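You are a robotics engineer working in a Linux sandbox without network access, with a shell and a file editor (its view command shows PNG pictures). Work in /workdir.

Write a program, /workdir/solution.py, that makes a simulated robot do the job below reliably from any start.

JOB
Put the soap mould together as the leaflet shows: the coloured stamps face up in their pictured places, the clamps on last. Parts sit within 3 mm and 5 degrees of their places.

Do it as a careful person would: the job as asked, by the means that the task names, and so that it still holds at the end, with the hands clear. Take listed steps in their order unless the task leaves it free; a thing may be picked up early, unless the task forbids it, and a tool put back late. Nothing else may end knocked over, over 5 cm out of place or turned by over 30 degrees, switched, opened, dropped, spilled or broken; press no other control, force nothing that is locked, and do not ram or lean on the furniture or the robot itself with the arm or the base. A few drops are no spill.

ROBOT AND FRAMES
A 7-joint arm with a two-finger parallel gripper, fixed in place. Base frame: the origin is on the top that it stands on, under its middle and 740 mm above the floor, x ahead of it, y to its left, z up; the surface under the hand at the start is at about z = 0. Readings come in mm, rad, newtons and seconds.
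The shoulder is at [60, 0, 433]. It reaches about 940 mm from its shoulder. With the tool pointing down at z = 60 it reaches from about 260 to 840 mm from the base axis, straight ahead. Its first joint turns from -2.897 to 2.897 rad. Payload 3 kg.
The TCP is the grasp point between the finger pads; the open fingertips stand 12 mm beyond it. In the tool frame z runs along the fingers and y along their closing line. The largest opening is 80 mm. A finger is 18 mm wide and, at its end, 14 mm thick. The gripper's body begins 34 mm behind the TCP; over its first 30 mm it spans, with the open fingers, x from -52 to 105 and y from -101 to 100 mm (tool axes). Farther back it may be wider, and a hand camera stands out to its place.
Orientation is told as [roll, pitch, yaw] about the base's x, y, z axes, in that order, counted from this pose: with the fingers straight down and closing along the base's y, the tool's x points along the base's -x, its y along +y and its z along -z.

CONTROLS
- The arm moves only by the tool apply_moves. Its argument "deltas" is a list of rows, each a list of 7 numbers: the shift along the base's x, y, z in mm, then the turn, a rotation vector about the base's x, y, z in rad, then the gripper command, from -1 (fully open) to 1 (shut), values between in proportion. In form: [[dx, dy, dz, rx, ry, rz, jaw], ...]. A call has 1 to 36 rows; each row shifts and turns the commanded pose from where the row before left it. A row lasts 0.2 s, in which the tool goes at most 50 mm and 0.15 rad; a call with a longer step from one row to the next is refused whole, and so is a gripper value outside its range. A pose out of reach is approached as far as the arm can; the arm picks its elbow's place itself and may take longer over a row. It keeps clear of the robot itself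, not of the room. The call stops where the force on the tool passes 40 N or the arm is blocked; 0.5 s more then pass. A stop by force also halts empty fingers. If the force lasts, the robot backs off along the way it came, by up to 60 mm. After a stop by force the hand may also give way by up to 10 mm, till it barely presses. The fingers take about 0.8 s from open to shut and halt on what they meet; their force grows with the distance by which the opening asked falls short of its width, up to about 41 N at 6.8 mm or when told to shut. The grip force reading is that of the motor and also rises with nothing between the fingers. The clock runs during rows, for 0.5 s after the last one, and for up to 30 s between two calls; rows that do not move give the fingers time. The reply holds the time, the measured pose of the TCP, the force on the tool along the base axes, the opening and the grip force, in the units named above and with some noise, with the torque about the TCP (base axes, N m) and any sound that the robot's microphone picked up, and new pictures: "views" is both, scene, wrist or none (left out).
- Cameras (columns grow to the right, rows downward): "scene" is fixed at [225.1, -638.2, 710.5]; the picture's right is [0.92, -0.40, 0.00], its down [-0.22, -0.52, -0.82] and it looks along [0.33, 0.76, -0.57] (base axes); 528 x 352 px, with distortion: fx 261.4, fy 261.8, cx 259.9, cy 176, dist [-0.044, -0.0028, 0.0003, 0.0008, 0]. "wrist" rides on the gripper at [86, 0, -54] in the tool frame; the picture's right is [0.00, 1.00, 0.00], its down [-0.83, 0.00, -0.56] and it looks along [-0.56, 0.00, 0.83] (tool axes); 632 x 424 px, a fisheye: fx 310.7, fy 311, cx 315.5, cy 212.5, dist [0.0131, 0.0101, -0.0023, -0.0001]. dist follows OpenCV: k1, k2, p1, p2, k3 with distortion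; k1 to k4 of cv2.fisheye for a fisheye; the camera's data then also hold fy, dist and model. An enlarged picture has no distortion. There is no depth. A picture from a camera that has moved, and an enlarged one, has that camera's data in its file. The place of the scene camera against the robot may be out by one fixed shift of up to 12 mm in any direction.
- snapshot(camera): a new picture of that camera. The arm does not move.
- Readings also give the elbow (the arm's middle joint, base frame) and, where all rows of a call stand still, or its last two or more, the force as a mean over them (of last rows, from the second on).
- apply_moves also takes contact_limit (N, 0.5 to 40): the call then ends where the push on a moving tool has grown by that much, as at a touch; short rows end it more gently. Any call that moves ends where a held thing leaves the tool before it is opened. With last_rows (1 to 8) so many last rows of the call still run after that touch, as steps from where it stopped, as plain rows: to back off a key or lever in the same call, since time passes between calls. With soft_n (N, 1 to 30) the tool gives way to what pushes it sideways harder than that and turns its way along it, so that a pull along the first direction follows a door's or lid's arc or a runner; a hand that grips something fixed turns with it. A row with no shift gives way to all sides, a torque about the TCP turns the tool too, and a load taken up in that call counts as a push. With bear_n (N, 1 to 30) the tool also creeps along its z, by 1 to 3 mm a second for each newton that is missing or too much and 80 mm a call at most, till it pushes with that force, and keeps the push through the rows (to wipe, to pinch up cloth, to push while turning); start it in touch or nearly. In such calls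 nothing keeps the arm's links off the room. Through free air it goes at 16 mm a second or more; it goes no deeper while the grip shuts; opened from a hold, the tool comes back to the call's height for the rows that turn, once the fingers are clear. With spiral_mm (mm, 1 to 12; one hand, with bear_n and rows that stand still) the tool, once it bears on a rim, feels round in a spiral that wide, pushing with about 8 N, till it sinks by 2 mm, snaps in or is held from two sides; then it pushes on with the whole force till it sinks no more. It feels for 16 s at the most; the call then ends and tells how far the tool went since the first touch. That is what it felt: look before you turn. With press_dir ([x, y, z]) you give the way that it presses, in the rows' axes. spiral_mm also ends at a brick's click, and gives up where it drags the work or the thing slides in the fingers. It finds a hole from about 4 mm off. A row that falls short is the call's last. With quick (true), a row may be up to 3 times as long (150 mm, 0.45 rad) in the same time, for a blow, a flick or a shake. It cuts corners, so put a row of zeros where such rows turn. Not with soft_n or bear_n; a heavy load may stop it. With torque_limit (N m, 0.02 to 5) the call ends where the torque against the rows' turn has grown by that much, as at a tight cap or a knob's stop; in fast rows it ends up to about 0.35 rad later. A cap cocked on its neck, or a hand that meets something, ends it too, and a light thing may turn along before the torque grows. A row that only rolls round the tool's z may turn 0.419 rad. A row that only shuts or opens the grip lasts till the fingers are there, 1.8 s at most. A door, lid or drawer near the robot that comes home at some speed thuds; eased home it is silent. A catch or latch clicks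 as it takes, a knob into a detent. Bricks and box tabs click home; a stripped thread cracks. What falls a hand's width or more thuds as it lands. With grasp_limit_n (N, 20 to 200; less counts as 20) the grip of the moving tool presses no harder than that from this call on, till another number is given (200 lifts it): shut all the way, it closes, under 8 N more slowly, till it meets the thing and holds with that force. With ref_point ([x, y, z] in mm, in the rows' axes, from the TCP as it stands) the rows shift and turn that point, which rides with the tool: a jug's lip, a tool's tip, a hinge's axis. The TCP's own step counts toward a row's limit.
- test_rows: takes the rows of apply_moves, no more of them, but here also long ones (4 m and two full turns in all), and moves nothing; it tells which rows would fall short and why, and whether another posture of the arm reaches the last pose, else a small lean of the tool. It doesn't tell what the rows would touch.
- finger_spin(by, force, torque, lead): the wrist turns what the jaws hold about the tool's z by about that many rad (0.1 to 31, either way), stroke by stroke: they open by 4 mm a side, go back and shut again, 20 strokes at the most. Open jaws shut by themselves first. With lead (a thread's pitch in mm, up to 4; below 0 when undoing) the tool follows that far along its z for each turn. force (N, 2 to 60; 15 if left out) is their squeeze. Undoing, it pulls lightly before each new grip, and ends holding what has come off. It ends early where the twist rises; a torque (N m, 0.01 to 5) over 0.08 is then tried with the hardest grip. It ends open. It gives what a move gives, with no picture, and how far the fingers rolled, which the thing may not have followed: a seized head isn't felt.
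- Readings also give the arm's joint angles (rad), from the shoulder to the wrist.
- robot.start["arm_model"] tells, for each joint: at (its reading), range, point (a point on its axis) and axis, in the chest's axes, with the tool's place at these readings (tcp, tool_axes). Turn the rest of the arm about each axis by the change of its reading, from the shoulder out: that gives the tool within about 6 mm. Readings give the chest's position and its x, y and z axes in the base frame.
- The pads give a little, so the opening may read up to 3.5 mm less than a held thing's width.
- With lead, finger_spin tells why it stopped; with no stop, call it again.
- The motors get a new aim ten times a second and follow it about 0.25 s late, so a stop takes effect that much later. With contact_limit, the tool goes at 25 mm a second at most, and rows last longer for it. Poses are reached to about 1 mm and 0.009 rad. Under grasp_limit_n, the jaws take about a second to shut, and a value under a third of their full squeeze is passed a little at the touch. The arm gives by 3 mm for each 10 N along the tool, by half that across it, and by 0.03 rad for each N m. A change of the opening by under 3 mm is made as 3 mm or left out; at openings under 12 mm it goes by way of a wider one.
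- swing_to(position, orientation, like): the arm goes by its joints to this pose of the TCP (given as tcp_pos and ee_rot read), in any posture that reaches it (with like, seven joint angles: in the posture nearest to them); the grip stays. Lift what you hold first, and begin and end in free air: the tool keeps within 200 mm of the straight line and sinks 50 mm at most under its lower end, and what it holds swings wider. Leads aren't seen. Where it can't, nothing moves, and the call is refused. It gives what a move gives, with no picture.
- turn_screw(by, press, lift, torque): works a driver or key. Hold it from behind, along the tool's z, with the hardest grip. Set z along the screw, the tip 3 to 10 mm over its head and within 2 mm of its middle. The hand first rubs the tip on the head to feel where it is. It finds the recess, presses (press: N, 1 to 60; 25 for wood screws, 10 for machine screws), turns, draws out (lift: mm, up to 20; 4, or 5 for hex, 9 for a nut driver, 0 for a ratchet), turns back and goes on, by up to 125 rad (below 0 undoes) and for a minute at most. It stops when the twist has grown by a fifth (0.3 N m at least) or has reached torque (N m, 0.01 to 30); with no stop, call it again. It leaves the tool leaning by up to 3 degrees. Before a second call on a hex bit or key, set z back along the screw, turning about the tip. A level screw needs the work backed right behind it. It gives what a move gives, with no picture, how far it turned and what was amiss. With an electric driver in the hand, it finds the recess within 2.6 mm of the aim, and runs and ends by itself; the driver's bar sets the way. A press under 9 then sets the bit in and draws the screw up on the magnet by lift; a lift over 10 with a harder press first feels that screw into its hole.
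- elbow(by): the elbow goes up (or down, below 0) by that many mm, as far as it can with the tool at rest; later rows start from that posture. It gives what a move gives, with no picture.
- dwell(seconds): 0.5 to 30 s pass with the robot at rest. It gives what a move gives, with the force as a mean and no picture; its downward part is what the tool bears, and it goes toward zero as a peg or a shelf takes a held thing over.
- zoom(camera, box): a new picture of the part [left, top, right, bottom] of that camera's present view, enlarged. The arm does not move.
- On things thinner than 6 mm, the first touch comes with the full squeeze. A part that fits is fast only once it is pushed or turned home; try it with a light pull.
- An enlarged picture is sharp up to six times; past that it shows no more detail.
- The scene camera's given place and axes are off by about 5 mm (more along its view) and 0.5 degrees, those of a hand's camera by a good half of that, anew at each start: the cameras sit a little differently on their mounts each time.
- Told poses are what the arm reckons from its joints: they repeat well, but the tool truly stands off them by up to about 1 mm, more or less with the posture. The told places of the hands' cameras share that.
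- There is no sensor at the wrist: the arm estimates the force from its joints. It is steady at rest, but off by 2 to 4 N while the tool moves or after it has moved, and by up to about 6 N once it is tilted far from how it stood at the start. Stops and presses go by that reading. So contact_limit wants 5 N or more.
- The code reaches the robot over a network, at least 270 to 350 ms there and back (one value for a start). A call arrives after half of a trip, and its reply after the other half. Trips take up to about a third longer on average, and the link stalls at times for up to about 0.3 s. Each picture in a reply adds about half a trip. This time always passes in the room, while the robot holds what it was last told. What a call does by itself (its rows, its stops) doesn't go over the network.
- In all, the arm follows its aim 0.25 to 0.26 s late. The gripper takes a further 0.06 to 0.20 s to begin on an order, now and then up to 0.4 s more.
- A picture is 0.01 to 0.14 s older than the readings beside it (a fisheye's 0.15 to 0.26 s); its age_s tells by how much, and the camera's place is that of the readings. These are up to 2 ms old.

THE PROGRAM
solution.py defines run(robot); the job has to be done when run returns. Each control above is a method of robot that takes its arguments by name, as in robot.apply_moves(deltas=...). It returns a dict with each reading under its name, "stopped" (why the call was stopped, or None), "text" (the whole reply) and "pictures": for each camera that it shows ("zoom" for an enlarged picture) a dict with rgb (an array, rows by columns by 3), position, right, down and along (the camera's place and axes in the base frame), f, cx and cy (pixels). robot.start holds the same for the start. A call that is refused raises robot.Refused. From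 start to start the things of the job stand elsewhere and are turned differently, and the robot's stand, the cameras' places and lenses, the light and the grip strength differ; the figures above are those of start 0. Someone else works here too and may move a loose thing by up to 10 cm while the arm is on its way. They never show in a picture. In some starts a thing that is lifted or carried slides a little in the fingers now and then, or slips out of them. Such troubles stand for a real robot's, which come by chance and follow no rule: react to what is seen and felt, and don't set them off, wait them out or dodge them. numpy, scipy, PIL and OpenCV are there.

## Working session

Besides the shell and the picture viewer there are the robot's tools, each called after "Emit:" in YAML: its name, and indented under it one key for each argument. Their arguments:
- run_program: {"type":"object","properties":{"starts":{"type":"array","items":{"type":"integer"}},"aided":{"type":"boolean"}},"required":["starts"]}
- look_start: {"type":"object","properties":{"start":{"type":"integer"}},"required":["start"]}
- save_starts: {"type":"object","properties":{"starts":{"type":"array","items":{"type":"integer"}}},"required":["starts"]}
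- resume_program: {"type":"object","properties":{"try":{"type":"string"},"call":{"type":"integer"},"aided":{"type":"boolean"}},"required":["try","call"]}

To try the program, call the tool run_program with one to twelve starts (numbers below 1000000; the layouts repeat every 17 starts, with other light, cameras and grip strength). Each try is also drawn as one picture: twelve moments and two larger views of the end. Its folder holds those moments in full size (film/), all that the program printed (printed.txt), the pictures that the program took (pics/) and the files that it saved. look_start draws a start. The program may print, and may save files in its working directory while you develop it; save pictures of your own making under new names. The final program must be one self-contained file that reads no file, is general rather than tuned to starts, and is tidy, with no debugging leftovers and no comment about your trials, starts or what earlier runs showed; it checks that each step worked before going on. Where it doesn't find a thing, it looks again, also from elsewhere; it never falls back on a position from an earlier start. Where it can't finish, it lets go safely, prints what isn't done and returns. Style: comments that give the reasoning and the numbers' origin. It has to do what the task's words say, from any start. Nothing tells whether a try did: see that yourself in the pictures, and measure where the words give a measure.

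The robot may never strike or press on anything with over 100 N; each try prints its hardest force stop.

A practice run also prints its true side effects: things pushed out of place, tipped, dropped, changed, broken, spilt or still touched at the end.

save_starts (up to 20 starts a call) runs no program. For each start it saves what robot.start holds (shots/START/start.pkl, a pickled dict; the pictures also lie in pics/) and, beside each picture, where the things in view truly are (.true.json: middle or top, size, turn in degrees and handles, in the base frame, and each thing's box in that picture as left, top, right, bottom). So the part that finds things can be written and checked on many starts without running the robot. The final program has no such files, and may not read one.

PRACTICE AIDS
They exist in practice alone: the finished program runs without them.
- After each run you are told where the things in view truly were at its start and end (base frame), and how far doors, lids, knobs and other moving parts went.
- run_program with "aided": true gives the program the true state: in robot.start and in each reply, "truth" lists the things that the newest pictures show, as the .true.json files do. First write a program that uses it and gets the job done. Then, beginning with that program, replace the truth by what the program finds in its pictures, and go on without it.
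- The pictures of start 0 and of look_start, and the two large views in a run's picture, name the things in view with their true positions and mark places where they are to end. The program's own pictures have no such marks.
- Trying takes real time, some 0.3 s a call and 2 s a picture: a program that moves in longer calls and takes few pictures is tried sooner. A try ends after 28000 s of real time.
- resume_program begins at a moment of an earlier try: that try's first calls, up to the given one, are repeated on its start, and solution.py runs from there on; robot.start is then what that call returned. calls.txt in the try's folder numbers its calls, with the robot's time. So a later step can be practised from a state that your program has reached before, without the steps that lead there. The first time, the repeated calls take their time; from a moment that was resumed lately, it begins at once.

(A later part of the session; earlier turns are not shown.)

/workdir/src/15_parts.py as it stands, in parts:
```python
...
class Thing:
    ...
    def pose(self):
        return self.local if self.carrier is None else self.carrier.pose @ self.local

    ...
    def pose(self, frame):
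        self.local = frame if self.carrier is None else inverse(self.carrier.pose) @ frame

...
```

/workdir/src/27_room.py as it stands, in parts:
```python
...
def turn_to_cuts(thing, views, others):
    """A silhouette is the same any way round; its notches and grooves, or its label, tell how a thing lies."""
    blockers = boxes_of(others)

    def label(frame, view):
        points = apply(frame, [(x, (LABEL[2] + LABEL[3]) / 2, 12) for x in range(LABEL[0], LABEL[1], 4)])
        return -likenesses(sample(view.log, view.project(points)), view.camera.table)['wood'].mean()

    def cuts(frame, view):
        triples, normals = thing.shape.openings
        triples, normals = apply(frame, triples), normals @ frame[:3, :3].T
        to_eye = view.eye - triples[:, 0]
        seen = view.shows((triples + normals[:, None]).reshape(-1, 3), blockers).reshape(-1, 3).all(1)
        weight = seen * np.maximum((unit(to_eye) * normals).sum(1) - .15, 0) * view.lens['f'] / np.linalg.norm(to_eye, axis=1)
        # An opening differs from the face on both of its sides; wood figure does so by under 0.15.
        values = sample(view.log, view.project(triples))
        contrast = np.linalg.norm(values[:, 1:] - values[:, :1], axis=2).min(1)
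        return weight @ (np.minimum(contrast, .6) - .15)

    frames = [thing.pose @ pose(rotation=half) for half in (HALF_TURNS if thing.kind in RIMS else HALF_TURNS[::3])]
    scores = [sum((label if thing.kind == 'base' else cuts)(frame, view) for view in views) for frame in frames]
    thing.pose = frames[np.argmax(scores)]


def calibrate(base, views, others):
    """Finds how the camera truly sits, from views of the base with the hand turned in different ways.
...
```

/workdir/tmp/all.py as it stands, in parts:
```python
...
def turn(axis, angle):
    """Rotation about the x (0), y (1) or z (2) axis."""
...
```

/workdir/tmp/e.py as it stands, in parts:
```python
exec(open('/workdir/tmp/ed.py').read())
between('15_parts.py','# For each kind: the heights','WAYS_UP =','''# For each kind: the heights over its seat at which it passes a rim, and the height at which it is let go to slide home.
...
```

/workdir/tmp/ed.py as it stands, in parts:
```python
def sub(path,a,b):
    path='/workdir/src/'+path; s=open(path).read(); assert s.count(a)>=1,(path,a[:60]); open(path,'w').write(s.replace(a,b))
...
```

```bash
cd /workdir && python3 - <<'E'
exec(open('tmp/ed.py').read())
sub('src/27_room.py', """    thing.pose = frames[np.argmax(scores)]
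""", """    thing.pose = frames[np.argmax(scores)]
    if thing.kind == 'end' and thing.pose[2, 2] < 0:         # its two edges are alike, so the upper one counts as its top
        thing.pose = thing.pose @ pose(rotation=turn(1, math.pi))
""")
E
cat final.py; cat src/00_head.py src/30_arm.py src/50_work.py src/90_job.py
```

```text
# builds solution.py from src/ without the debugging lines
import glob,re
text=''.join(open(f).read() for f in sorted(glob.glob('/workdir/src/*.py')) if '95_' not in f)
text=text.replace("NOTE(self.robot.snapshot(camera='wrist'))","self.robot.snapshot(camera='wrist')")
lines=[l for l in text.split('\n') if not re.match(r'\s*(LOG|DUMP|SAVE|TRUE|NOTE)\(|\s*VERBOSE|\s*place.part or LOG',l)]
text=re.sub(r'\n{4,}','\n\n\n','\n'.join(lines))
text=re.sub(r'([^\n])\n{1,2}(# -{20,} )',r'\1\n\n\n\2',text).rstrip()+'\n'
assert not re.search(r'\b(LOG|DUMP|SAVE|TRUE|NOTE|VERBOSE|TW)\b',text)
open('/workdir/solution.py','w').write(text)
"""Assembles the soap mould of the leaflet.

Everything is found with the hand camera: box models of the parts are fitted
to the edges in its pictures.  Lengths are in mm, angles in rad, and a pose is
a 4x4 matrix in the robot's base frame unless its name says otherwise.
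"""
import contextlib
import functools
import itertools
import math

import cv2
import numpy as np
from scipy.optimize import least_squares
from scipy.spatial.transform import Rotation

DEG = math.pi / 180


# ---------------------------------------------------------------- the arm

TOOL_DOWN = np.diag([-1.0, 1.0, -1.0])     # the tool's axes at roll = pitch = yaw = 0
FULL_OPENING = 80.0
SHOULDER = np.array([60.0, 0.0, 433.0])
JOINT_MARGIN = 0.04                        # rad kept from every joint's stop
ROLL_MARGIN = 0.15                         # the robot does not work round the last joint's stop as this model does


def tool_pose(position, yaw, pitch=0.0, roll=0.0):
    """At pitch 0 the camera looks along the yaw and 56 degrees down; more pitch steepens its view."""
    return pose(position, turn(2, yaw) @ turn(1, pitch) @ turn(0, roll) @ TOOL_DOWN)


def between(start, end, step=40.0, turn_step=.14):
    """Evenly spaced poses on the straight way, the start left out."""
    shift = end[:3, 3] - start[:3, 3]
    spin = to_rotvec(end[:3, :3] @ start[:3, :3].T)
    count = max(1, math.ceil(np.linalg.norm(shift) / step), math.ceil(np.linalg.norm(spin) / turn_step))
    return [pose(start[:3, 3] + shift * part, from_rotvec(spin * part) @ start[:3, :3])
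            for part in np.arange(1, count + 1) / count]


def polar(position):
    """Distance and bearing from the first joint's axis."""
    x, y = position[0] - SHOULDER[0], position[1] - SHOULDER[1]
    return math.hypot(x, y), math.atan2(y, x)


def from_polar(radius, bearing, height):
    return np.array([SHOULDER[0] + radius * math.cos(bearing), SHOULDER[1] + radius * math.sin(bearing), height])


class Kinematics:
    """The arm's model, to choose postures and to tell what is within reach."""

    def __init__(self, start):
        model = start['arm_model']
        chest = pose(start['chest position'], np.array(start['chest axes']).T)
        self.at, self.range = np.array(model['at']), np.array(model['range'])
        self.points = apply(chest, model['point'])
        self.axes = unit(np.array(model['axis']) @ chest[:3, :3].T)
        left, _, right = np.linalg.svd(np.array(model['tool_axes']).T)
        self.tool = chest @ pose(model['tcp'], left @ right)

    def forward(self, joints):
        """The tool's pose, and a point on each joint's axis with that axis."""
        frame, points, axes = np.eye(4), [], []
        for point, axis, angle in zip(self.points, self.axes, joints - self.at):
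            points.append(frame[:3, :3] @ point + frame[:3, 3])
            axes.append(frame[:3, :3] @ axis)
            rotation = from_rotvec(axis * angle)
            frame = frame @ pose(point - rotation @ point, rotation)
        return frame @ self.tool, np.array(points), np.array(axes)

    def forearm(self, joints):
        """A box round the forearm and the wrist, which bulges by 135 mm to one side."""
        _, points, axes = self.forward(joints)
        along, across = axes[4] * np.sign(axes[4] @ (points[4] - points[3])), axes[5]
        return Boxes.spanning((-380, 60, -60, 135, -60, 60)).at(pose(points[4], np.c_[along, across, np.cross(along, across)]))

    def solve(self, tool, guess=None):
        """Joint angles for the pose with the elbow up, or None if it is out of reach."""
        if guess is None:
            bearing = polar(apply(tool, [0, 0, -200]))[1]
            heading = tool[:3, 1]
            twist = wrap(math.atan2(-heading[0], heading[1]) - bearing - 45 * DEG) + 45 * DEG
            guess = [bearing, .4, 0, 2.0, 0, .8, -twist]
        joints = np.array(guess, float)
        low, high = self.range.T + [[JOINT_MARGIN], [-JOINT_MARGIN]]
        for _ in range(40):
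            now, points, axes = self.forward(joints)
            # 200 mm is the tool's length: it makes turns comparable with shifts.
            miss = np.r_[tool[:3, 3] - now[:3, 3], 200 * to_rotvec(tool[:3, :3] @ now[:3, :3].T)]
            if np.linalg.norm(miss) < .5:
                return joints if low[6] + ROLL_MARGIN < joints[6] < high[6] - ROLL_MARGIN else None
            slope = np.c_[np.cross(axes, now[:3, 3] - points), 200 * axes].T
            # The third and fifth joints take the arm out of its upright plane: they are used sparingly.
            ease = np.array([1, 1, .1, 1, .3, 1, 1])
            for _ in range(2):
                step = ease * (slope.T @ np.linalg.solve((slope * ease) @ slope.T + 30 * np.eye(6), miss))
                ease[((joints <= low) & (step < 0)) | ((joints >= high) & (step > 0))] = 0
            moved = np.clip(joints + step * min(1, .5 / abs(step).max()), low, high)
            if abs(moved - joints).max() < 2e-4:
                break
            joints = moved
        return None


class Arm:
    """Moves the tool through absolute poses and keeps the latest readings."""

    def __init__(self, robot):
        self.robot = robot
        self.model = Kinematics(robot.start)
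        self.opening = FULL_OPENING          # as asked; the reading is self.width
        self._note(robot.start)
        self.aim = self.pose

    def _note(self, reply):
        self.reply = reply
        NOTE(reply)
        self.pose = pose(reply['tcp_pos'], Rotation.from_euler('xyz', reply['ee_rot']).as_matrix() @ TOOL_DOWN)
        self.width = reply['width']
        self.force = np.array(reply.get('mean force', reply['ft_force']))
        self.joints = np.array(reply['joint angles'])

    def _rows(self, poses, start):
        jaw = 1 - 2 * self.opening / FULL_OPENING
        return [[*map(float, b[:3, 3] - a[:3, 3]), *map(float, to_rotvec(b[:3, :3] @ a[:3, :3].T)), float(jaw)]
                for a, b in zip([start] + poses, poses)]

    def follow(self, poses, **options):
        """Goes through the poses, one a row.  Returns why it was stopped, or None."""
        for first in range(0, len(poses), 36):
            chunk = poses[first:first + 36]
            self._note(self.robot.apply_moves(deltas=self._rows(chunk, self.aim), **options))
            self.aim = chunk[-1]
            miss = twist_between(self.aim, self.pose)
            short = np.linalg.norm(miss[:3]) > 6 or np.linalg.norm(miss[3:]) > 3 * DEG
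            why = self.reply['stopped'] or (short and 'the arm fell short')
            if why:
                self.aim = self.pose
                return why
        return None

    def move(self, *targets, step=25.0, **options):
        """Straight from each pose to the next, `step` mm a row."""
        return self.follow([row for a, b in zip((self.aim,) + targets, targets) for row in between(a, b, step)], **options)

    def swing(self, target, joints, stride):
        """Goes by the joints to the posture, in parts of so many rad at most.  Returns why it was stopped, or None."""
        start, count = self.joints, math.ceil(abs(joints - self.joints).max() / stride + 1e-9)
        for k in range(1, count + 1):
            posture = start + (joints - start) * k / count
            tool = target if k == count else self.model.forward(posture)[0]
            angles = Rotation.from_matrix(tool[:3, :3] @ TOOL_DOWN).as_euler('xyz')
            self._note(self.robot.swing_to(position=tool[:3, 3].tolist(), orientation=angles.tolist(), like=posture.tolist()))
            self.aim = self.pose if self.reply['stopped'] else tool
            if self.reply['stopped']:
                return self.reply['stopped']
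        return None

    def set_opening(self, opening, **options):
        self.opening = float(np.clip(opening, 0, FULL_OPENING))
        return self.follow([self.aim] * 3, **options)




# ---------------------------------------------------------------- the hand and its eye

TOUCH = 9.0            # N: above the force reading's own wander, and too little to harm anything
PUSH = 20.0            # N: twice what the base weighs
SINK = .3              # mm a row while feeling for a touch
HOVER = 7.0            # mm between a held part and its seat's rim while both are measured
SURE = .45             # the least share of its edges that a part shows from close by


class Trouble(Exception):
    """A step did not work out; the part is tried afresh."""


class Hand:
    """Looks, travels and keeps track of what the fingers hold."""

    def __init__(self, robot):
        self.robot, self.arm = robot, Arm(robot)
        self.camera, self.room = Camera(), Room()
        mount = inverse(self.arm.pose) @ View(robot.start['pictures']['wrist'], self.camera).told
        self.planner = Planner(self.arm.model, self.room, mount)
        self.held, self.grip = None, None
        self.way = None                  # the way out, while the hand is down among the things
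        self.clues = []                  # (kind, colour, where to look) for things that were lost from sight
        self.held_at = None              # where the held part was last known to be in the fingers

    def _view(self, picture):
        # The fingers are drawn a little large, but not towards each other, where a held part's edges are.
        return View(picture, self.camera, (finger_boxes(self.arm.width + 7).grown(2) + HAND_BODY).at(self.arm.pose))

    def look(self):
        return self._view(NOTE(self.robot.snapshot(camera='wrist'))['pictures']['wrist'])

    def enlarge(self, view, points):
        """An enlarged picture of the part of the view that holds these points, by six times at most."""
        height, width = view.rgb.shape[:2]
        pixels = view.project(points)
        half = np.clip(np.ptp(pixels, axis=0).max() / 2 + 14, width / 12, height / 2 - 1)
        middle = np.clip((pixels.min(0) + pixels.max(0)) / 2, half, np.array([width, height]) - half)
        box = [int(value) for value in (*(middle - half), *(middle + half))]
        return self._view(self.robot.zoom(camera='wrist', box=box)['pictures']['zoom'])

    def look_at(self, points, height, twists=(0, 180, 90, -90), aside=0):
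        vantage = self.planner.vantage(points, height, twists, aside)
        if not vantage:
            raise Trouble('no place to look from')
        self.travel(*vantage)
        return self.look()

    def body(self):
        hand = hand_boxes(self.arm.width)
        return hand + self.held.shape.hull.at(self.held.local) if self.held else hand

    def travel(self, target, joints):
        """Swings to a pose in free air: directly, or else by way of higher ones."""
        arm = self.arm

        def aloft(tool):
            radius, bearing = polar(tool[:3, 3])
            high = pose(from_polar(np.clip(radius, 400, 600), bearing, 420), tool[:3, :3])
            return high, arm.model.solve(high)

        self.withdraw()
        obstacles = self.planner.obstacles(self.held)
        # The robot refuses a long swing out of a cramped or flipped posture, but takes it in short parts.
        # Those keep to the way that was checked, so they need less room.
        for stride, floor, margin in ((7, 95, 12), (.5, 95, 12), (.5, 20, 5)):
            here, there = aloft(arm.pose), aloft(target)
            halfway = aloft(arm.model.forward((arm.joints + joints) / 2)[0])
            for via in ([], [halfway], [there], [here], [here, halfway, there]):
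                stops = via + [(target, joints)]
                postures = [arm.joints] + [posture for _, posture in stops]
                if all(posture is not None for posture in postures) and all(
                        self.planner.swing_is_clear(a, b, self.body(), obstacles, floor, margin) for a, b in zip(postures, postures[1:])):
                    with contextlib.suppress(self.robot.Refused):
                        for stop in stops:
                            self.check(arm.swing(*stop, stride))
                        return
                    LOG('  refused', stride, arm.joints, stop[1], arm.pose[:3, 3], stop[0][:3, 3])
            up = shifted(arm.aim, [0, 0, max(0, 300 - arm.aim[2, 3])])
            out = pose([*aloft(up)[0][:2, 3], up[2, 3]], up[:3, :3])
            for path in ([up, out], [out]):
                steps = [step for a, b in zip([arm.aim] + path, path) for step in between(a, b, 20)]
                if all(self.body().at(step).gap(obstacles, 6) > 5 for step in steps):
                    arm.move(*path)
                    self.check()
                    break
        raise Trouble('no clear way')

    def check(self, stopped=None):
        """Raises the trouble, if the last move was stopped or has lost what the fingers held."""
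        part, here = self.held, self.arm.pose[:3, 3]
        if part and self.arm.width < self.grip.width - min(4, self.grip.width / 2):
            self.held = None
            self.forget(part)
            if np.linalg.norm((here - self.held_at)[:2]) > 150:
                self.clues += [(part.kind, part.colour, spot) for spot in (self.held_at, (self.held_at + here) / 2)]
            self.arm.set_opening(self.grip.width + 2 * ROOM_TO_LEAVE)
            raise Trouble(f'the {part.name} slipped out')
        self.held_at = here
        if stopped:
            raise Trouble(stopped)

    def forget(self, part):
        self.clues.append((part.kind, part.colour, part.pose[:3, 3]))
        part.ride(None)
        self.room.things, self.room.forgotten = self.room.without(part), self.room.forgotten[-5:] + [part]

    def descend(self, way):
        """Comes down a way from free air to its last corner, slowly once the fingers are near the things."""
        self.travel(way.poses[-1], way.joints)
        self.way = way
        self.check(self.arm.move(*way.poses[-2:0:-1], step=14))

    def withdraw(self):
        """Goes straight up from wherever the hand is, and on along the way out."""
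        way, self.way = self.way, None
        if way:
            rise = way.poses[1][2, 3] - self.arm.aim[2, 3]
            if rise > 1:
                self.check(self.arm.move(shifted(self.arm.aim, [0, 0, rise]), step=9))
            self.check(self.arm.move(*way.poses[2:]))

    def settle_on(self, target):
        """The arm ignores turns under half a degree, so it comes to the pose from a wider turn and from above."""
        aside = pose(target[:3, 3] + [0, 0, 4], turn(2, 1.5 * DEG) @ target[:3, :3])
        self.check(self.arm.move(aside, aside, target, target, step=12))

    def feel_down(self, tool, sway=.65, lever=np.inf):
        """Sinks slowly to the pose, circling about it, till something bears.  Returns why it was stopped, or None.

        The arm ignores steps under 1 mm: only with a step sideways does it sink by less, and so touch softly.
        Wider circles, and turns that move the end of a lever as much, find a groove that is not quite where it was seen.
        """
        heights = np.arange(self.arm.aim[2, 3] - tool[2, 3], 0, -SINK)
        angles = np.arange(len(heights)) * 2 * math.asin(min(.6 / sway, .9))
        circles = [pose(tool[:3, 3] + [sway * math.cos(angle), sway * math.sin(angle), height],
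                        turn(2, sway / lever * math.sin(.6 * angle)) @ tool[:3, :3]) for angle, height in zip(angles, heights)]
        stopped = self.arm.follow(circles + [tool], contact_limit=TOUCH)
        self.check()
        return stopped


def run(robot):
    assembler = Assembler(robot)
    try:
        done = assembler.assemble()
    finally:
        assembler.release()
    missing = [place.name for place in assembler.places if not place.part]
    print('The mould is together.' if done else 'Not done: ' + ', '.join(missing or ['the last check of the mould']))Traceback (most recent call last):
  File "<stdin>", line 2, in <module>
  File "<string>", line 2, in sub
FileNotFoundError: [Errno 2] No such file or directory: '/workdir/src/src/27_room.py'
```

```bash
cd /workdir && cat src/10_geometry.py src/25_search.py
```

```text
# ---------------------------------------------------------------- geometry

def pose(position=(0, 0, 0), rotation=None):
    result = np.eye(4)
    result[:3, 3] = position
    if rotation is not None:
        result[:3, :3] = rotation
    return result


def turn(axis, angle):
    """Rotation about the x (0), y (1) or z (2) axis."""
    i, j = (axis + 1) % 3, (axis + 2) % 3
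    result = np.eye(3)
    result[i, i] = result[j, j] = math.cos(angle)
    result[j, i] = math.sin(angle)
    result[i, j] = -result[j, i]
    return result


def from_rotvec(vector):
    return cv2.Rodrigues(np.asarray(vector, float))[0]


def to_rotvec(rotation):
    return Rotation.from_matrix(rotation).as_rotvec()


def inverse(frame):
    return pose(-frame[:3, :3].T @ frame[:3, 3], frame[:3, :3].T)


def apply(frame, points):
    return np.asarray(points, float) @ frame[:3, :3].T + frame[:3, 3]


def shifted(frame, offset):
    return pose(frame[:3, 3] + offset, frame[:3, :3])


def nudged(frame, twist):
    """The frame after a shift and a turn given in its own axes."""
    return frame @ pose(twist[:3], from_rotvec(twist[3:]))


def twist_between(start, end):
    step = inverse(start) @ end
    return np.r_[step[:3, 3], to_rotvec(step[:3, :3])]


def yaw_of(frame):
    return math.atan2(frame[1, 0], frame[0, 0])


def wrap(angle):
    return (angle + math.pi) % (2 * math.pi) - math.pi


def unit(vectors):
    return vectors / (np.linalg.norm(vectors, axis=-1, keepdims=True) + 1e-12)


class Boxes:
    """A set of oriented boxes: centres, axes (as columns) and half sizes."""

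    def __init__(self, centre=(), axes=(), half=()):
        self.centre = np.asarray(centre, float).reshape(-1, 3)
        self.axes = np.asarray(axes, float).reshape(-1, 3, 3)
        self.half = np.asarray(half, float).reshape(-1, 3)

    @staticmethod
    def spanning(*ranges):
        """Upright boxes, each given as (x0, x1, y0, y1, z0, z1)."""
        ranges = np.array(ranges, float).reshape(-1, 3, 2)
        return Boxes(ranges.mean(2), [np.eye(3)] * len(ranges),
                     abs(ranges[..., 1] - ranges[..., 0]) / 2)

    def __add__(self, other):
        return Boxes(np.r_[self.centre, other.centre], np.r_[self.axes, other.axes],
                     np.r_[self.half, other.half])

    def __len__(self):
        return len(self.centre)

    def __getitem__(self, chosen):
        return Boxes(self.centre[chosen], self.axes[chosen], self.half[chosen])

    def at(self, frame):
        return Boxes(apply(frame, self.centre), frame[:3, :3] @ self.axes, self.half)

    def grown(self, margin):
        return Boxes(self.centre, self.axes, self.half + margin)

    def cast(self, eye, rays):
        """How far each unit ray goes from the eye before it meets a box."""
        result = np.full(len(rays), np.inf)
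        for centre, axes, half in zip(self.centre, self.axes, self.half):
            to_box = centre - eye
            near = np.flatnonzero(to_box @ to_box - (rays @ to_box) ** 2 < half @ half)
            if len(near):
                rate = 1 / (rays[near] @ axes + 1e-12)
                middle, spread = (to_box @ axes) * rate, half * abs(rate)
                enter, leave = (middle - spread).max(1), (middle + spread).min(1)
                result[near] = np.minimum(result[near], np.where((enter < leave) & (leave > 0), enter, np.inf))
        return result

    def hide(self, eye, points):
        """Which of the points lie more than 1 mm behind a box's face, as seen from the eye."""
        return self.cast(eye, unit(points - eye)) < np.linalg.norm(points - eye, axis=1) - 1

    def gap(self, other, far=60.0):
        """Least distance to the other boxes, by separating axes; below 0 where they overlap."""
        offset = other.centre[None] - self.centre[:, None]
        ours = np.linalg.norm(self.half, axis=1)[:, None]
        outside = abs(np.einsum('ijk,jkl->ijl', offset, other.axes)) - other.half
        i, j = np.nonzero(np.linalg.norm(np.maximum(outside, 0), axis=2) < ours + far)
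        if not len(i):
            return far
        a, b = self.axes[i].transpose(0, 2, 1), other.axes[j].transpose(0, 2, 1)
        crossed = np.cross(a[:, :, None], b[:, None]).reshape(-1, 9, 3)
        length = np.linalg.norm(crossed, axis=2, keepdims=True)
        crossed = np.where(length > 1e-3, crossed / np.maximum(length, 1e-3), a[:, :1])
        trial = np.concatenate([a, b, crossed], 1)
        apart = (abs(trial @ offset[i, j][..., None]) - abs(trial @ self.axes[i]) @ self.half[i][..., None]
                 - abs(trial @ other.axes[j]) @ other.half[j][..., None])
        return min(far, apart.max(1).min())


class Shape:
    """A block with rectangular cuts, centred on its own frame.

    It is divided into cells along all cutting planes; the edges and the
    solid boxes both follow from those cells.
    """

    def __init__(self, size, cuts=(), rounding=0.0, marks=()):
        self.size = np.array(size, float)
        self.rounding = rounding
        self.hull = Boxes([0, 0, 0], np.eye(3), self.size / 2)
        self.cuts = cuts = np.array(cuts, float).reshape(-1, 3, 2)
        planes = [np.unique(np.clip(np.r_[cuts[:, k].ravel(), -999, 999], -half, half).round(3))
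                  for k, half in enumerate(self.size / 2)]
        middles = np.stack(np.meshgrid(*[(p[1:] + p[:-1]) / 2 for p in planes], indexing='ij'), -1)
        solid = np.ones(middles.shape[:3], bool)
        for cut in cuts:
            solid &= ~((middles > cut[:, 0]) & (middles < cut[:, 1])).all(-1)
        self._find_edges(planes, solid, marks)
        self._merge_cells(planes, solid)

    def _find_edges(self, planes, solid, marks):
        """An edge runs wherever one or three of the four cells round a grid line are solid."""
        padded, edges = np.pad(solid, 1), []
        for k in range(3):
            u, v = (k + 1) % 3, (k + 2) % 3
            cells = padded.transpose(u, v, k)
            for i, j in np.ndindex(len(planes[u]), len(planes[v])):
                rounds = [tuple(cells[i:i + 2, j:j + 2, n + 1].ravel()) for n in range(len(planes[k]) - 1)]
                first = 0
                for four, run in itertools.groupby(rounds):
                    last = first + len(list(run))
                    if sum(four) in (1, 3):
                        convex = sum(four) == 1
                        odd = four.index(convex)
                        edge = np.zeros((5, 3))
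                        edge[:2, u], edge[:2, v] = planes[u][i], planes[v][j]
                        edge[:2, k] = planes[k][[first, last]]
                        edge[4] = 1 if convex else -1
                        edge[2, u], edge[3, v] = edge[4, 0] * (1 - 2 * np.array(divmod(odd, 2)))
                        edges.append(edge)
                    first = last
        # Marks are printed lines on the top face.
        edges += [[a, b, (0, 0, 1), (0, 0, 1), (0, 0, 0)] for a, b in marks]
        edges = np.array(edges, float)
        self.edge_ends, self.edge_faces, self.edge_sense = edges[:, :2], edges[:, 2:4], edges[:, 4, 0]

    def _merge_cells(self, planes, solid):
        left, ranges = solid.copy(), []
        while left.any():
            low = np.argwhere(left)[0]
            high = low + 1
            for k in range(3):
                while high[k] < solid.shape[k]:
                    wider = high + np.eye(3, dtype=int)[k]
                    if not solid[tuple(map(slice, low, wider))].all():
                        break
                    high = wider
            left[tuple(map(slice, low, high))] = False
            ranges.append([planes[k][[low[k], high[k]]] for k in range(3)])
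        self.boxes = Boxes.spanning(*ranges)

    def corners(self, margin=0.0):
        return np.array(list(itertools.product((-.5, .5), repeat=3))) * (self.size + 2 * margin)

    def openings(self):
        """Where the cuts open in the hull's long faces: each point with a solid one on either side, and the face's normal."""
        half, triples, normals = self.size / 2, [], []
        for cut, k, side in itertools.product(self.cuts.clip(-half[:, None], half[:, None]), (1, 2), (0, 1)):
            if abs(cut[k, side]) == half[k]:
                count = 1 if np.ptp(cut[3 - k]) < 8 else 2
                for part in (np.arange(count) + 1) / (count + 1):
                    triple = np.zeros((3, 3))
                    triple[:, 0] = cut[0].mean(), cut[0, 0] - 3.5, cut[0, 1] + 3.5
                    triple[:, k], triple[:, 3 - k] = cut[k, side], cut[3 - k] @ [part, 1 - part]
                    triples.append(triple)
                    normals.append(np.eye(3)[k] * (2 * side - 1))
        return np.array(triples), np.array(normals)

    def patches(self):
        """The hull's +x, +y and +z faces cut into about 90 patches: their middles, face axes and areas."""
        pitch = math.sqrt(self.size @ np.roll(self.size, 1) / 90)
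        counts = np.maximum(1, (self.size / pitch).round().astype(int))
        middles, axes, areas = [], [], []
        for k in range(3):
            lines = [((np.arange(n) + .5) / n - .5) * size for n, size in zip(counts, self.size)]
            lines[k] = [self.size[k] / 2]
            face = list(itertools.product(*lines))
            middles += face
            axes += [k] * len(face)
            areas += [self.size.prod() / self.size[k] / len(face)] * len(face)
        return np.float32(middles), np.array(axes), np.float32(areas)


# ---------------------------------------------------------------- searching by colour

class Sketch:
    """A view resampled on a grid of directions, beside what the known things should look like in it.

    Where a material explains the picture better than the known things do, something
    unknown of that material stands in the line of sight.
    """
    FOCUS, SHAPE = 150, (232, 340)           # stereographic, at about half the picture's resolution
    MIDDLE = np.array([169.5, 115.5], np.float32)

    def __init__(self, view):
        self.view, self.frame = view, view.frame
        self.eye = self.frame[:3, 3]
        flat = (np.argwhere(np.ones(self.SHAPE))[:, ::-1] - self.MIDDLE) / self.FOCUS
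        square = (flat ** 2).sum(1, keepdims=True)
        self.rays = np.c_[4 * flat, 4 - square] / (4 + square) @ self.frame[:3, :3].T
        pixels = view.project(self.eye + 100 * self.rays)
        self.like = likenesses(sample(view.log, pixels), view.camera.table)
        # What is outside the picture, or behind the hand, is hidden at no distance.
        self.sight = np.where(view.holds(pixels) & np.isinf(view.screen.cast(self.eye, self.rays)),
                              ROBOT.cast(self.eye, self.rays), 0)
        self.depth = self.agreed = self.owner = None

    def draw(self, outline, things):
        """Begins anew from the table.  NaN stands for a background of unknown colour."""
        to_table = -self.eye[2] / np.minimum(self.rays[:, 2], -1e-6)
        on_table = (inside(outline, self.eye + to_table[:, None] * self.rays) > 15) & (to_table < self.sight)
        self.depth = np.minimum(to_table, self.sight)
        self.agreed = np.where(on_table, self.like['table'], np.nan)
        self.owner = np.zeros(len(self.rays), np.int64)
        for thing in things:
            self.add(thing)

    def add(self, thing):
        # The leaflet is drawn large, since its place is known only roughly, and it is of many colours.
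        leaflet, near = thing.kind == 'leaflet', np.arange(len(self.rays))
        if not leaflet:
            near = near[thing.hull.cast(self.eye, self.rays) < self.depth]
        depth = thing.boxes.grown(14 * leaflet).cast(self.eye, self.rays[near])
        depth, near = depth[depth < self.depth[near]], near[depth < self.depth[near]]
        self.depth[near], self.owner[near] = depth, id(thing)
        self.agreed[near] = np.nan if leaflet else in_shade(self.like, thing.material)[near]

    def gain(self, material):
        """From -1 to 1: how much better the material explains each direction than the known things do.

        There is one column for upright faces, which are often in the shade, and one for tops.
        """
        like, agreed = np.c_[in_shade(self.like, material), in_shade(self.like, material, True)], self.agreed[:, None]
        gain = np.where(np.isnan(agreed), np.minimum(like - .5, 0), like - agreed)
        return cv2.GaussianBlur(np.float32(gain).reshape(*self.SHAPE, 2), (0, 0), .8).reshape(-1, 2)

    def find(self, local):
        """For points in the camera's axes: their directions' indices, their distances, and whether they can be seen."""
        distance = np.sqrt(np.einsum('...k,...k', local, local))
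        scale = 2 * self.FOCUS / (local[..., 2] + distance + 1e-3)
        column, row = (np.clip(local[..., k] * scale + self.MIDDLE[k] + .5, 0, self.SHAPE[1 - k] - 1).astype(np.int32)
                       for k in (0, 1))
        index = row * self.SHAPE[1] + column
        return index, distance, distance < self.depth[index] + 4


def inside(outline, points):
    """How far points lie within a convex outline whose corners run anticlockwise."""
    inward = unit(np.roll(outline, -1, 0) - outline)[:, ::-1] * [-1, 1]
    return (np.asarray(points)[..., :2] @ inward.T - (outline * inward).sum(1)).min(-1)


class Lattice:
    """Points over a part of the table, at the heights where things may be."""
    PITCH = 6

    def __init__(self, sketches, low, high, heights=(4, 10, 20, 32, 44, 58, 74)):
        axes = [np.arange(a, b, self.PITCH) for a, b in zip(low, high)]
        self.points = np.float32(np.stack(np.meshgrid(*axes, heights, indexing='ij'), -1))
        self.sketches = sketches
        self.lookups = [sketch.find(np.float32(apply(inverse(sketch.frame), self.points)))[:2] for sketch in sketches]

    def mean(self, maps, doubt):
        """The maps' mean over the sketches that see each point; nearer ones count more, and few are doubted."""
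        total = weights = 0
        for sketch, (index, distance), values in zip(self.sketches, self.lookups, maps):
            weight = (distance < sketch.depth[index] + 4) * np.minimum(450 / distance, 1) ** 2
            total, weights = total + weight * values[index], weights + weight
        return np.float32(total / (weights + doubt))


def silhouette_gain(shape, rotations, positions, sketches, gains):
    """For many poses of a shape: the gain summed over its visible faces, and their area (mm2)."""
    middles, axes, areas = shape.patches
    total = seen = 0
    is_top = np.intp(abs(rotations[:, 2, axes]) > .7)
    for sketch, gain in zip(sketches, gains):
        to_camera = sketch.frame[:3, :3]
        turned, shifts = np.float32(to_camera.T @ rotations), np.float32((positions - sketch.eye) @ to_camera)
        eye = -(shifts[:, None] @ turned)[:, 0]
        # Of two opposite faces, the one towards the eye is taken.
        points = np.where(axes[:, None] == np.arange(3), np.sign(eye)[:, None] * middles, middles)
        index, distance, visible = sketch.find(points @ turned.transpose(0, 2, 1) + shifts[:, None])
        area = visible * areas * np.maximum(abs(eye) - shape.size / 2, 0)[:, axes] / distance
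        total, seen = total + (area * gain[index, is_top]).sum(1), seen + area.sum(1)
    return total, seen


def match(gain, area):
    """A matched filter: it grows with the area explained, and falls with every part of the silhouette that is not."""
    return gain / np.sqrt(area + 500)


def hunt(kind, seeds, sketches, gains, random):
    """The poses of a thing, over the seed points, whose silhouettes match best: one for each way of lying.

    Thousands of random poses are scored, and the best of them are improved by ever smaller random steps.
    A part may lie with any axis up, on the table or higher, or aslant; the other things stand as they do.
    Returns (pose, whether it is aloft, whether it is aslant) for each.
    """
    shape = SHAPES[kind]
    if kind in RIMS:
        manners = [(way, aloft, False) for way in WAYS_UP for aloft in (False, True)] + [(way, True, True) for way in WAYS_UP]
        if shape.size[0] > 100:                  # a plank stays on its end only where it is set so, a divider not even then
            manners = manners[:int(shape.size[1] > THIN)] + manners[2:6] + manners[7:]
    else:
        manners = [(LEAFLET_LEAN[:3, :3] if kind == 'leaflet' else np.eye(3), False, False)]
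    tries, kept, children = 600, 6, 14
    rotations, aloft, aslant = (np.repeat(column, tries, 0) for column in zip(*manners))

    def vary(rotations, spin, tilt):
        tilts = random.normal(size=(len(spin), 3)) * tilt
        return Rotation.from_rotvec(np.outer(spin, [0, 0, 1])).as_matrix() @ rotations @ Rotation.from_rotvec(tilts).as_matrix()

    def score(rotations, positions, aloft):
        floor = abs(rotations[:, 2]) @ shape.size / 2
        positions[:, 2] = np.where(aloft, np.maximum(positions[:, 2], floor), floor)
        return match(*silhouette_gain(shape, rotations, positions, sketches, gains))

    rotations = vary(rotations, random.uniform(0, 2 * math.pi, len(aloft)), aslant[:, None] * .3)
    positions = (seeds[random.integers(len(seeds), size=len(aloft))]
                 - (rotations @ (random.uniform(-.4, .4, (len(aloft), 3)) * shape.size)[..., None])[..., 0])
    scores = score(rotations, positions, aloft)
    best = (np.argsort(-scores.reshape(-1, tries))[:, :kept] + tries * np.arange(len(manners))[:, None]).ravel()
    rotations, positions, scores, aslant, aloft = (array[best] for array in (rotations, positions, scores, aslant, aloft))
    parents = np.repeat(np.arange(len(best)), children)
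    levers = np.hypot(np.roll(shape.size, 1), np.roll(shape.size, 2)) / 3         # mm that the faces move per rad
    for step in np.geomspace(10, 1, 18):
        # Each trial changes only some of the pose, and a long thing shifts more along itself.
        chosen = random.random((len(parents), 7)) < .45
        shift = random.normal(size=(len(parents), 3)) * chosen[:, :3] * step * np.clip(shape.size / 80, .6, 2)
        moved = positions[parents] + (rotations[parents] @ shift[..., None])[..., 0]
        turned = vary(rotations[parents], random.normal(size=len(parents)) * chosen[:, 3] * step / levers.max(),
                      aslant[parents, None] * chosen[:, 4:] * step / np.maximum(levers, 30))
        trial = score(turned, moved, aloft[parents])
        winner = trial.reshape(-1, children).argmax(1) + children * np.arange(len(best))
        better = trial[winner] > scores
        for array, new in ((rotations, turned), (positions, moved), (scores, trial)):
            array[better] = new[winner[better]]
    return [(pose(positions[k], rotations[k]), aloft[k], aslant[k])
            for k in scores.reshape(-1, kept).argmax(1) + kept * np.arange(len(manners))]
```

```bash
cd /workdir && cat src/20_vision.py
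```

```text
# ---------------------------------------------------------------- pictures

class Camera:
    """How a camera truly sits against its told place, in its own axes."""

    def __init__(self):
        self.offset = np.eye(4)
        self.table = None                        # the table's colour as this camera sees it


class View:
    """One picture, with the means to project into it."""

    def __init__(self, picture, camera, screen=None):
        self.camera, self.lens, self.rgb = camera, picture, picture['rgb']
        self.screen = screen or Boxes()          # parts of the robot that stand in the picture
        left, _, right = np.linalg.svd(np.array([picture[k] for k in ('right', 'down', 'along')], float).T)
        self.told = pose(picture['position'], left @ right)
        self.error = np.eye(4)                   # what the arm's reckoning is off by, for this picture
        # Logarithms make an edge in shade as strong as one in the light.
        self.log = np.log(cv2.GaussianBlur(self.rgb.astype(np.float32), (0, 0), 0.7) + 20)

    @property
    def frame(self):
        return self.told @ self.error @ self.camera.offset

    @property
    def eye(self):
        return self.frame[:3, 3]

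    def project(self, points):
        """Pixel positions; points outside the lens's field get positions outside the picture."""
        local = apply(inverse(self.frame), points)
        x, y, z = local[..., 0], local[..., 1], local[..., 2]
        model, k = self.lens.get('model'), self.lens.get('dist')
        side = np.hypot(x, y) + 1e-9
        if model == 'fisheye':
            angle = np.arctan2(side, z)
            square = np.minimum(angle, 1.3) ** 2
            scale = angle * (1 + square * (k[0] + square * (k[1] + square * (k[2] + square * k[3])))) / side
            scale = np.where(angle < 1.1, scale, 10 / side)     # the picture's corners are black
            x, y = x * scale, y * scale
        else:
            z = np.maximum(z, side / 3)
            x, y = x / z, y / z
            if model == 'radial':
                square = np.minimum(x * x + y * y, 2.5)
                scale = 1 + square * (k[0] + square * (k[1] + square * k[4]))
                x, y = (x * scale + 2 * k[2] * x * y + k[3] * (square + 2 * x * x),
                        y * scale + 2 * k[3] * x * y + k[2] * (square + 2 * y * y))
        # A plain picture's cx and cy count from its corner, an enlarged one's from its first pixel's middle.
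        return np.stack([self.lens['f'] * x + self.lens['cx'],
                         self.lens.get('fy', self.lens['f']) * y + self.lens['cy']], -1) - (.5 if model else 0)

    def holds(self, pixels, margin=2):
        height, width = self.rgb.shape[:2]
        return ((pixels > margin) & (pixels < np.array([width, height]) - 1 - margin)).all(-1)

    def shows(self, points, blockers):
        seen = self.holds(self.project(points))
        seen[seen] = ~(blockers + self.screen).hide(self.eye, points[seen])
        return seen


def sample(image, pixels):
    """Bilinear values of an image at an array of pixel positions."""
    flat = pixels.reshape(-1, 2).astype(np.float32)
    count = len(flat)
    rows = np.zeros((count // 1024 + 1, 1024, 2), np.float32)      # remap takes no very long rows
    rows.reshape(-1, 2)[:count] = flat
    values = cv2.remap(image, rows, None, cv2.INTER_LINEAR, borderMode=cv2.BORDER_REPLICATE)
    return values.reshape((-1,) + image.shape[2:])[:count].reshape(pixels.shape[:-1] + image.shape[2:])


# ---------------------------------------------------------------- colours
# A colour is (log red - log green, log green - log blue, log green).  Counted from the table's
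# colour it hardly depends on the light or the camera.  For each material: middle and spread.
MATERIALS = {
    'table': ((0, 0, -.1), (.02, .035, .35)),
    'wood': ((.15, .02, -.4), (.03, .045, .3)),
    'rest': ((.08, -.03, -.7), (.025, .04, .25)),
    'dark': ((.07, -.1, -.9), (.03, .05, .25)),
    'white': ((-.1, -.26, -.05), (.04, .07, .35)),
    'pink': ((.3, -.46, -.25), (.1, .08, .35)),
    'orange': ((.35, .23, -.3), (.06, .11, .35)),
    'yellow': ((0, .48, .1), (.04, .16, .35)),
    'green': ((-.48, -.02, 0), (.12, .08, .35)),
    'purple': ((.07, -.74, -.5), (.06, .12, .35)),
    'blue': ((-.45, -.64, -.3), (.12, .1, .35)),
}
# Shade makes the three browns look like each other: (material, what it may look like, how likely on an
# upright face and on a top).  A rest's top is full of dark slots.
SHADED = (('wood', 'rest', .7, .2), ('wood', 'dark', .45, .1), ('rest', 'dark', .7, .7), ('dark', 'rest', .6, .3))


def colours_of(log):
    return np.stack([log[..., 0] - log[..., 1], log[..., 1] - log[..., 2], log[..., 1]], -1)


def table_colour(views):
    """The commonest warm colour in the pictures; floor, walls and paper are greyer than that."""
    colours = np.concatenate([colours_of(view.log[::4, ::4]).reshape(-1, 3) for view in views])
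    colours = colours[colours[:, 1] > .23]
    counts, reds, greens = np.histogram2d(colours[:, 0], colours[:, 1], 60, [(-.15, .45), (.2, .8)])
    i, j = np.unravel_index(cv2.GaussianBlur(counts, (0, 0), 1.5).argmax(), counts.shape)
    near = np.hypot(colours[:, 0] - reds[i] - .005, colours[:, 1] - greens[j] - .005) < .04
    return np.median(colours[near], 0)


def likenesses(log, table):
    """For each material, how well (0 to 1) it explains the pixels against the material that does so best."""
    colours = colours_of(log) - table
    misfit = {name: (((colours - np.float32(middle)) / np.float32(spread)) ** 2).sum(-1)
              for name, (middle, spread) in MATERIALS.items()}
    least = np.minimum(np.min(list(misfit.values()), 0), 12)     # beyond 3.5 sigma it is none of them
    return {name: np.exp(.5 * (least - value)) for name, value in misfit.items()}


def in_shade(like, material, top=False):
    """The likeness to a material, allowing for shade."""
    return np.max([like[material]] + [chances[top] * like[other] for name, other, *chances in SHADED if name == material], 0)


# ---------------------------------------------------------------- fitting models to edges

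EDGE_STEP = 0.5        # px between the samples of a profile across an edge
EDGE_FLOOR = 0.011     # log contrast per px that grain and wood figure reach by themselves


class EdgeProbe:
    """Contrast profiles across the edges that one view should show of one thing."""

    def __init__(self, thing, view, blockers, reach, spacing=9):
        self.thing, self.view = thing, view
        self.count = 0
        points, along, edge = self._choose_points(blockers, spacing)
        if not len(points):
            return
        self.count, self.points, self.edge = len(points), points, edge
        world = apply(thing.pose, points)
        self.pixels = view.project(world)
        slopes = np.stack([view.project(world + .1 * axis) - self.pixels for axis in np.eye(3)], -1) / .1
        tangent = unit((slopes @ (along @ thing.pose[:3, :3].T)[..., None])[..., 0])
        self.normal = tangent[:, ::-1] * [1, -1]
        self.slope = (self.normal[:, None] @ slopes)[:, 0]           # px across the edge per mm
        self.scale = np.linalg.norm(self.slope, axis=1)
        # From close by a rounded edge is many pixels wide, so it is sampled more coarsely.
        self.step = EDGE_STEP * np.clip(self.scale / 3, 1, 4)[:, None]
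        span = math.ceil(np.clip(np.median((reach * self.scale + 1.5) / self.step[:, 0]), 6, 120))
        self.offsets = np.arange(-span, span + 1) * self.step
        across = np.arange(-span - 3, span + 4) * self.step
        grid = (self.pixels[:, None, None] + across[:, :, None, None] * self.normal[:, None, None]
                + np.linspace(-.4, .4, 5)[:, None] * spacing * tangent[:, None, None])
        profile = sample(view.log, grid).mean(2)
        profile = (profile[:, :-2] + 2 * profile[:, 1:-1] + profile[:, 2:]) / 4
        change = (profile[:, 4:] - profile[:, :-4]) / (4 * EDGE_STEP)
        # Wood on wood often differs in hue alone, so hue counts double.
        grey = change.mean(2, keepdims=True)
        self.contrast = np.sqrt(grey[..., 0] ** 2 + 4 * ((change - grey) ** 2).mean(2))
        # On the logarithms a blurred step would seem to lie towards its dark side.
        self.steepness = self.contrast * np.exp(profile.mean(2))[:, 2:-2]
        # A stamp's own edges have its colour on one side; those of its pocket, close by, have not.
        self.own = np.ones(self.contrast.shape)
        if thing.colour:
            like = likenesses(profile, view.camera.table)[thing.colour]
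            self.own = .15 + .85 * np.maximum(like[:, 4:], like[:, :-4])
        # The points of one edge share their errors, so a long edge counts as a few only.
        self.share = 1 / np.sqrt(np.maximum(1, np.bincount(edge)[edge] / 3))

    def _choose_points(self, blockers, spacing):
        shape, frame, view = self.thing.shape, self.thing.pose, self.view
        eye = apply(inverse(frame), view.eye)
        start, end = shape.edge_ends[:, 0], shape.edge_ends[:, 1]
        length = np.linalg.norm(end - start, axis=1)
        direction = (end - start) / length[:, None]
        nearest = start + direction * np.clip(((eye - start) * direction).sum(1), 0, length)[:, None]
        step = np.maximum(np.linalg.norm(nearest - eye, axis=1), 40) * spacing / view.lens['f']
        counts = np.maximum(1, ((length - 2 * shape.rounding) / step).astype(int))
        edge = np.repeat(np.arange(len(counts)), counts)
        part = (np.arange(len(edge)) - (np.cumsum(counts) - counts)[edge] + .5) / counts[edge]
        points = start[edge] + (end - start)[edge] * part[:, None]
        along, faces, sense = direction[edge], shape.edge_faces[edge], shape.edge_sense[edge]
        to_eye = unit(eye - points)
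        facing = (faces @ to_eye[..., None])[..., 0]
        sideways = np.linalg.norm(np.cross(to_eye, along), axis=1)
        pixel_length = length[edge] * sideways * view.lens['f'] / np.linalg.norm(eye - points, axis=1)
        # Where an edge runs away from the eye, its points are thinned to an even spacing in the picture.
        strides = np.cumsum(np.minimum(pixel_length / counts[edge] / spacing * 1.3, 1))
        # Of a face that is seen at a glancing angle only the outline counts: its inner edge is faint and close to that.
        outline = (sense > 0) & (facing.min(1) <= 0) & (facing.max(1) > 0)
        keep = ((outline | (facing.min(1) > .12)) & (np.diff(np.floor(strides + .5), prepend=0) > 0)
                & (sideways > .1) & (pixel_length > .8 * spacing))
        # A rounded edge shows where the sight line grazes it, or else along its crown.
        crown = unit(faces.sum(1))
        graze = unit(np.cross(to_eye, along))
        graze *= np.sign((graze * crown).sum(1))[:, None]
        outward = np.where(outline[:, None], graze, crown)
        clear = points + .4 * crown
        points = points + shape.rounding * (sense > 0)[:, None] * (outward - faces.sum(1))
        keep[keep] = view.holds(view.project(apply(frame, points[keep])), 5)
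        keep[keep] = view.shows(apply(frame, clear[keep]), blockers + self.thing.boxes)
        return points[keep], along[keep], edge[keep]

    def jacobian(self, frame, world):
        """Pixels across each edge per twist of a frame that carries the points."""
        slope = self.slope @ frame[:3, :3]
        return np.c_[slope, np.cross(apply(inverse(frame), world), slope)]

    def peaks(self, count=4):
        """Offsets and strengths (0 to 1) of the clearest steps in each profile."""
        before, middle, after = self.steepness[:, :-2], self.steepness[:, 1:-1], self.steepness[:, 2:]
        height = (self.contrast * (self.contrast > EDGE_FLOOR) * self.own)[:, 1:-1] * (middle >= before) * (middle > after)
        best = np.argsort(-height, axis=1)[:, :count]
        fraction = (before - after) / (2 * np.minimum(before - 2 * middle + after, -1e-9))
        offset = np.take_along_axis(self.offsets[:, 1:-1] + self.step * fraction.clip(-1, 1), best, 1)
        height = np.take_along_axis(height, best, 1)
        # Sharpening rings a strong edge with weak ones; they count for little.
        return offset, height / (height + 2 * EDGE_FLOOR) * np.sqrt(height / (height[:, :1] + 1e-9))


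class Unknown:
    """A pose that a fit may change, and how far (one sigma for each twist axis) it may be off."""

    def __init__(self, owner, field, sigma):
        self.owner, self.field, self.sigma = owner, field, np.maximum(sigma, 1e-6)
        self.prior = self.value

    @property
    def value(self):
        return getattr(self.owner, self.field)

    def move(self, twist):
        setattr(self.owner, self.field, nudged(self.value, twist))


def fit(things, views, unknowns, others=(), reaches=(4, 1.5, .8)):
    """Moves the unknowns till the things' edges lie on those in the views.

    reaches: how far (mm) to search for the edges, round by round.  Returns the last probes.
    """
    index = {id(unknown.owner): 6 * n for n, unknown in enumerate(unknowns)}
    stiffness = np.concatenate([unknown.sigma for unknown in unknowns]) ** -2.0
    probes = []
    for reach in reaches:
        probes = []
        for thing in things:
            blockers = boxes_of(t for t in (*things, *others) if t is not thing)
            probes += [EdgeProbe(thing, view, blockers, reach) for view in views]
        probes = [probe for probe in probes if probe.count]
        if not probes:
            break
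        rows = []
        for probe in probes:
            world, view = apply(probe.thing.pose, probe.points), probe.view
            block = np.zeros((probe.count, len(stiffness)))
            moving = [(thing, thing.pose, 1) for thing in (probe.thing, probe.thing.carrier) if thing]
            for owner, frame, sign in moving + [(view.camera, view.frame, -1), (view, view.told @ view.error, -1)]:
                if id(owner) in index:
                    block[:, index[id(owner)]:index[id(owner)] + 6] = sign * probe.jacobian(frame, world)
            rows.append(block)
        jacobian = np.concatenate(rows)
        offset, strength = (np.concatenate(part) for part in zip(*(probe.peaks() for probe in probes)))
        scale = np.concatenate([probe.scale for probe in probes])
        share = np.concatenate([probe.share for probe in probes])
        noise = np.hypot(.35, .12 * scale)             # px: the picture's and the model's own error
        drift = np.concatenate([twist_between(unknown.prior, unknown.value) for unknown in unknowns])
        twist = np.zeros(len(stiffness))
        # The gate narrows step by step, so that each point settles on the step that agrees with the rest.
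        for gate in np.geomspace(reach / 2, reach / 12, 10):
            width = np.hypot(gate * scale, noise)[:, None]
            miss = offset - (jacobian @ twist)[:, None]
            belief = strength * np.exp(-.5 * (miss / width) ** 2)
            best = belief.argmax(1)[:, None]
            weight = np.take_along_axis(belief, best, 1)[:, 0] * share / noise ** 2
            target = np.take_along_axis(offset, best, 1)[:, 0]
            twist = np.linalg.solve(jacobian.T @ (weight[:, None] * jacobian) + np.diag(stiffness),
                                    jacobian.T @ (weight * target) - stiffness * drift)
        for n, unknown in enumerate(unknowns):
            unknown.move(twist[6 * n:6 * n + 6])
        miss = offset - (jacobian @ twist)[:, None]
        agreed = (strength * (abs(miss) < 2.5 * noise[:, None])).max(1)
        best = (strength * np.exp(-.5 * (miss / (2 * noise[:, None])) ** 2)).argmax(1)[:, None]
        bounds = np.cumsum([probe.count for probe in probes])[:-1]
        for probe, part, left in zip(probes, np.split(agreed, bounds),
                                     np.split(np.take_along_axis(miss, best, 1)[:, 0], bounds)):
            probe.agreed, probe.miss = part, left
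    return probes


def agreement(thing, probes):
    """The share (0 to 1) of the thing's visible edges that a fit has found."""
    probes = [probe for probe in probes if probe.thing is thing]
    if sum(probe.count for probe in probes) < 8:
        return 0.0
    # Each direction of edges has a say of its own: else the long ones would outvote a plank's ends.
    direction = np.concatenate([abs(np.diff(thing.shape.edge_ends[probe.edge], axis=1)[:, 0]).argmax(1) for probe in probes])
    share = np.concatenate([probe.share for probe in probes])
    return np.average(np.concatenate([probe.agreed for probe in probes]),
                      weights=share / np.sqrt(np.bincount(direction, share)[direction] + 3))


def refine(thing, views, others, reaches):
    """Fits one thing and returns the agreement.  Unless it is free, it only slides and turns on what it stands on."""
    level, shift = (abs(thing.pose[2, :3]) < .7) * (not thing.free), reaches[0] / 2
    spin = min(shift / thing.shape.size.max() * 2, .06)
    sigma = np.r_[np.where(level | thing.free, shift, .5), np.where(level, .003, spin)]
    return agreement(thing, fit([thing], views, [Unknown(thing, 'local', sigma)], others, reaches))


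# ---------------------------------------------------------------- motifs

MOTIF_CONTRAST = .07   # half of what the faintest motif shows against its face


def paleness(stamp, view, points):
    """The raised motif is paler than the stamp's face, in light and shade alike."""
    on_top = np.c_[points, np.full(len(points), np.sign(stamp.pose[2, 2]) * stamp.shape.size[2] / 2)]
    values = sample(view.log, view.project(apply(stamp.pose, on_top)))
    return values.min(1) - values.max(1)


def own_colour(stamp, views, blockers):
    """The share of a level stamp's top that has the stamp's colour in the views."""
    top = apply(stamp.pose, [(x, y, 6) for x in range(-24, 25, 6) for y in range(-14, 15, 7)])
    colours = np.concatenate([sample(view.log, view.project(top))[view.shows(top, blockers)] for view in views])
    return likenesses(colours, views[0].camera.table)[stamp.colour].sum() / max(len(colours), 1)


def turn_to_motif(stamp, view):
    """Turns the model of a flat-lying stamp so that its motif is where the picture shows it."""
    field = np.array(list(itertools.product(np.arange(-20, 21), np.arange(-12, 13))))
    plain = np.percentile(paleness(stamp, view, field), [40, 94])
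    face_up = plain[1] - plain[0] > MOTIF_CONTRAST
    if face_up != (stamp.pose[2, 2] > 0):
        stamp.pose = stamp.pose @ pose(rotation=turn(0, math.pi))
    if face_up and stamp.colour in MOTIF_MARKS:
        marks = np.array([(x + dx, s * y) for x, y in MOTIF_MARKS[stamp.colour] for s in (-1, 1) for dx in (-1, 0, 1)])
        if paleness(stamp, view, marks).mean() < paleness(stamp, view, -marks).mean():
            stamp.pose = stamp.pose @ pose(rotation=turn(2, math.pi))
```

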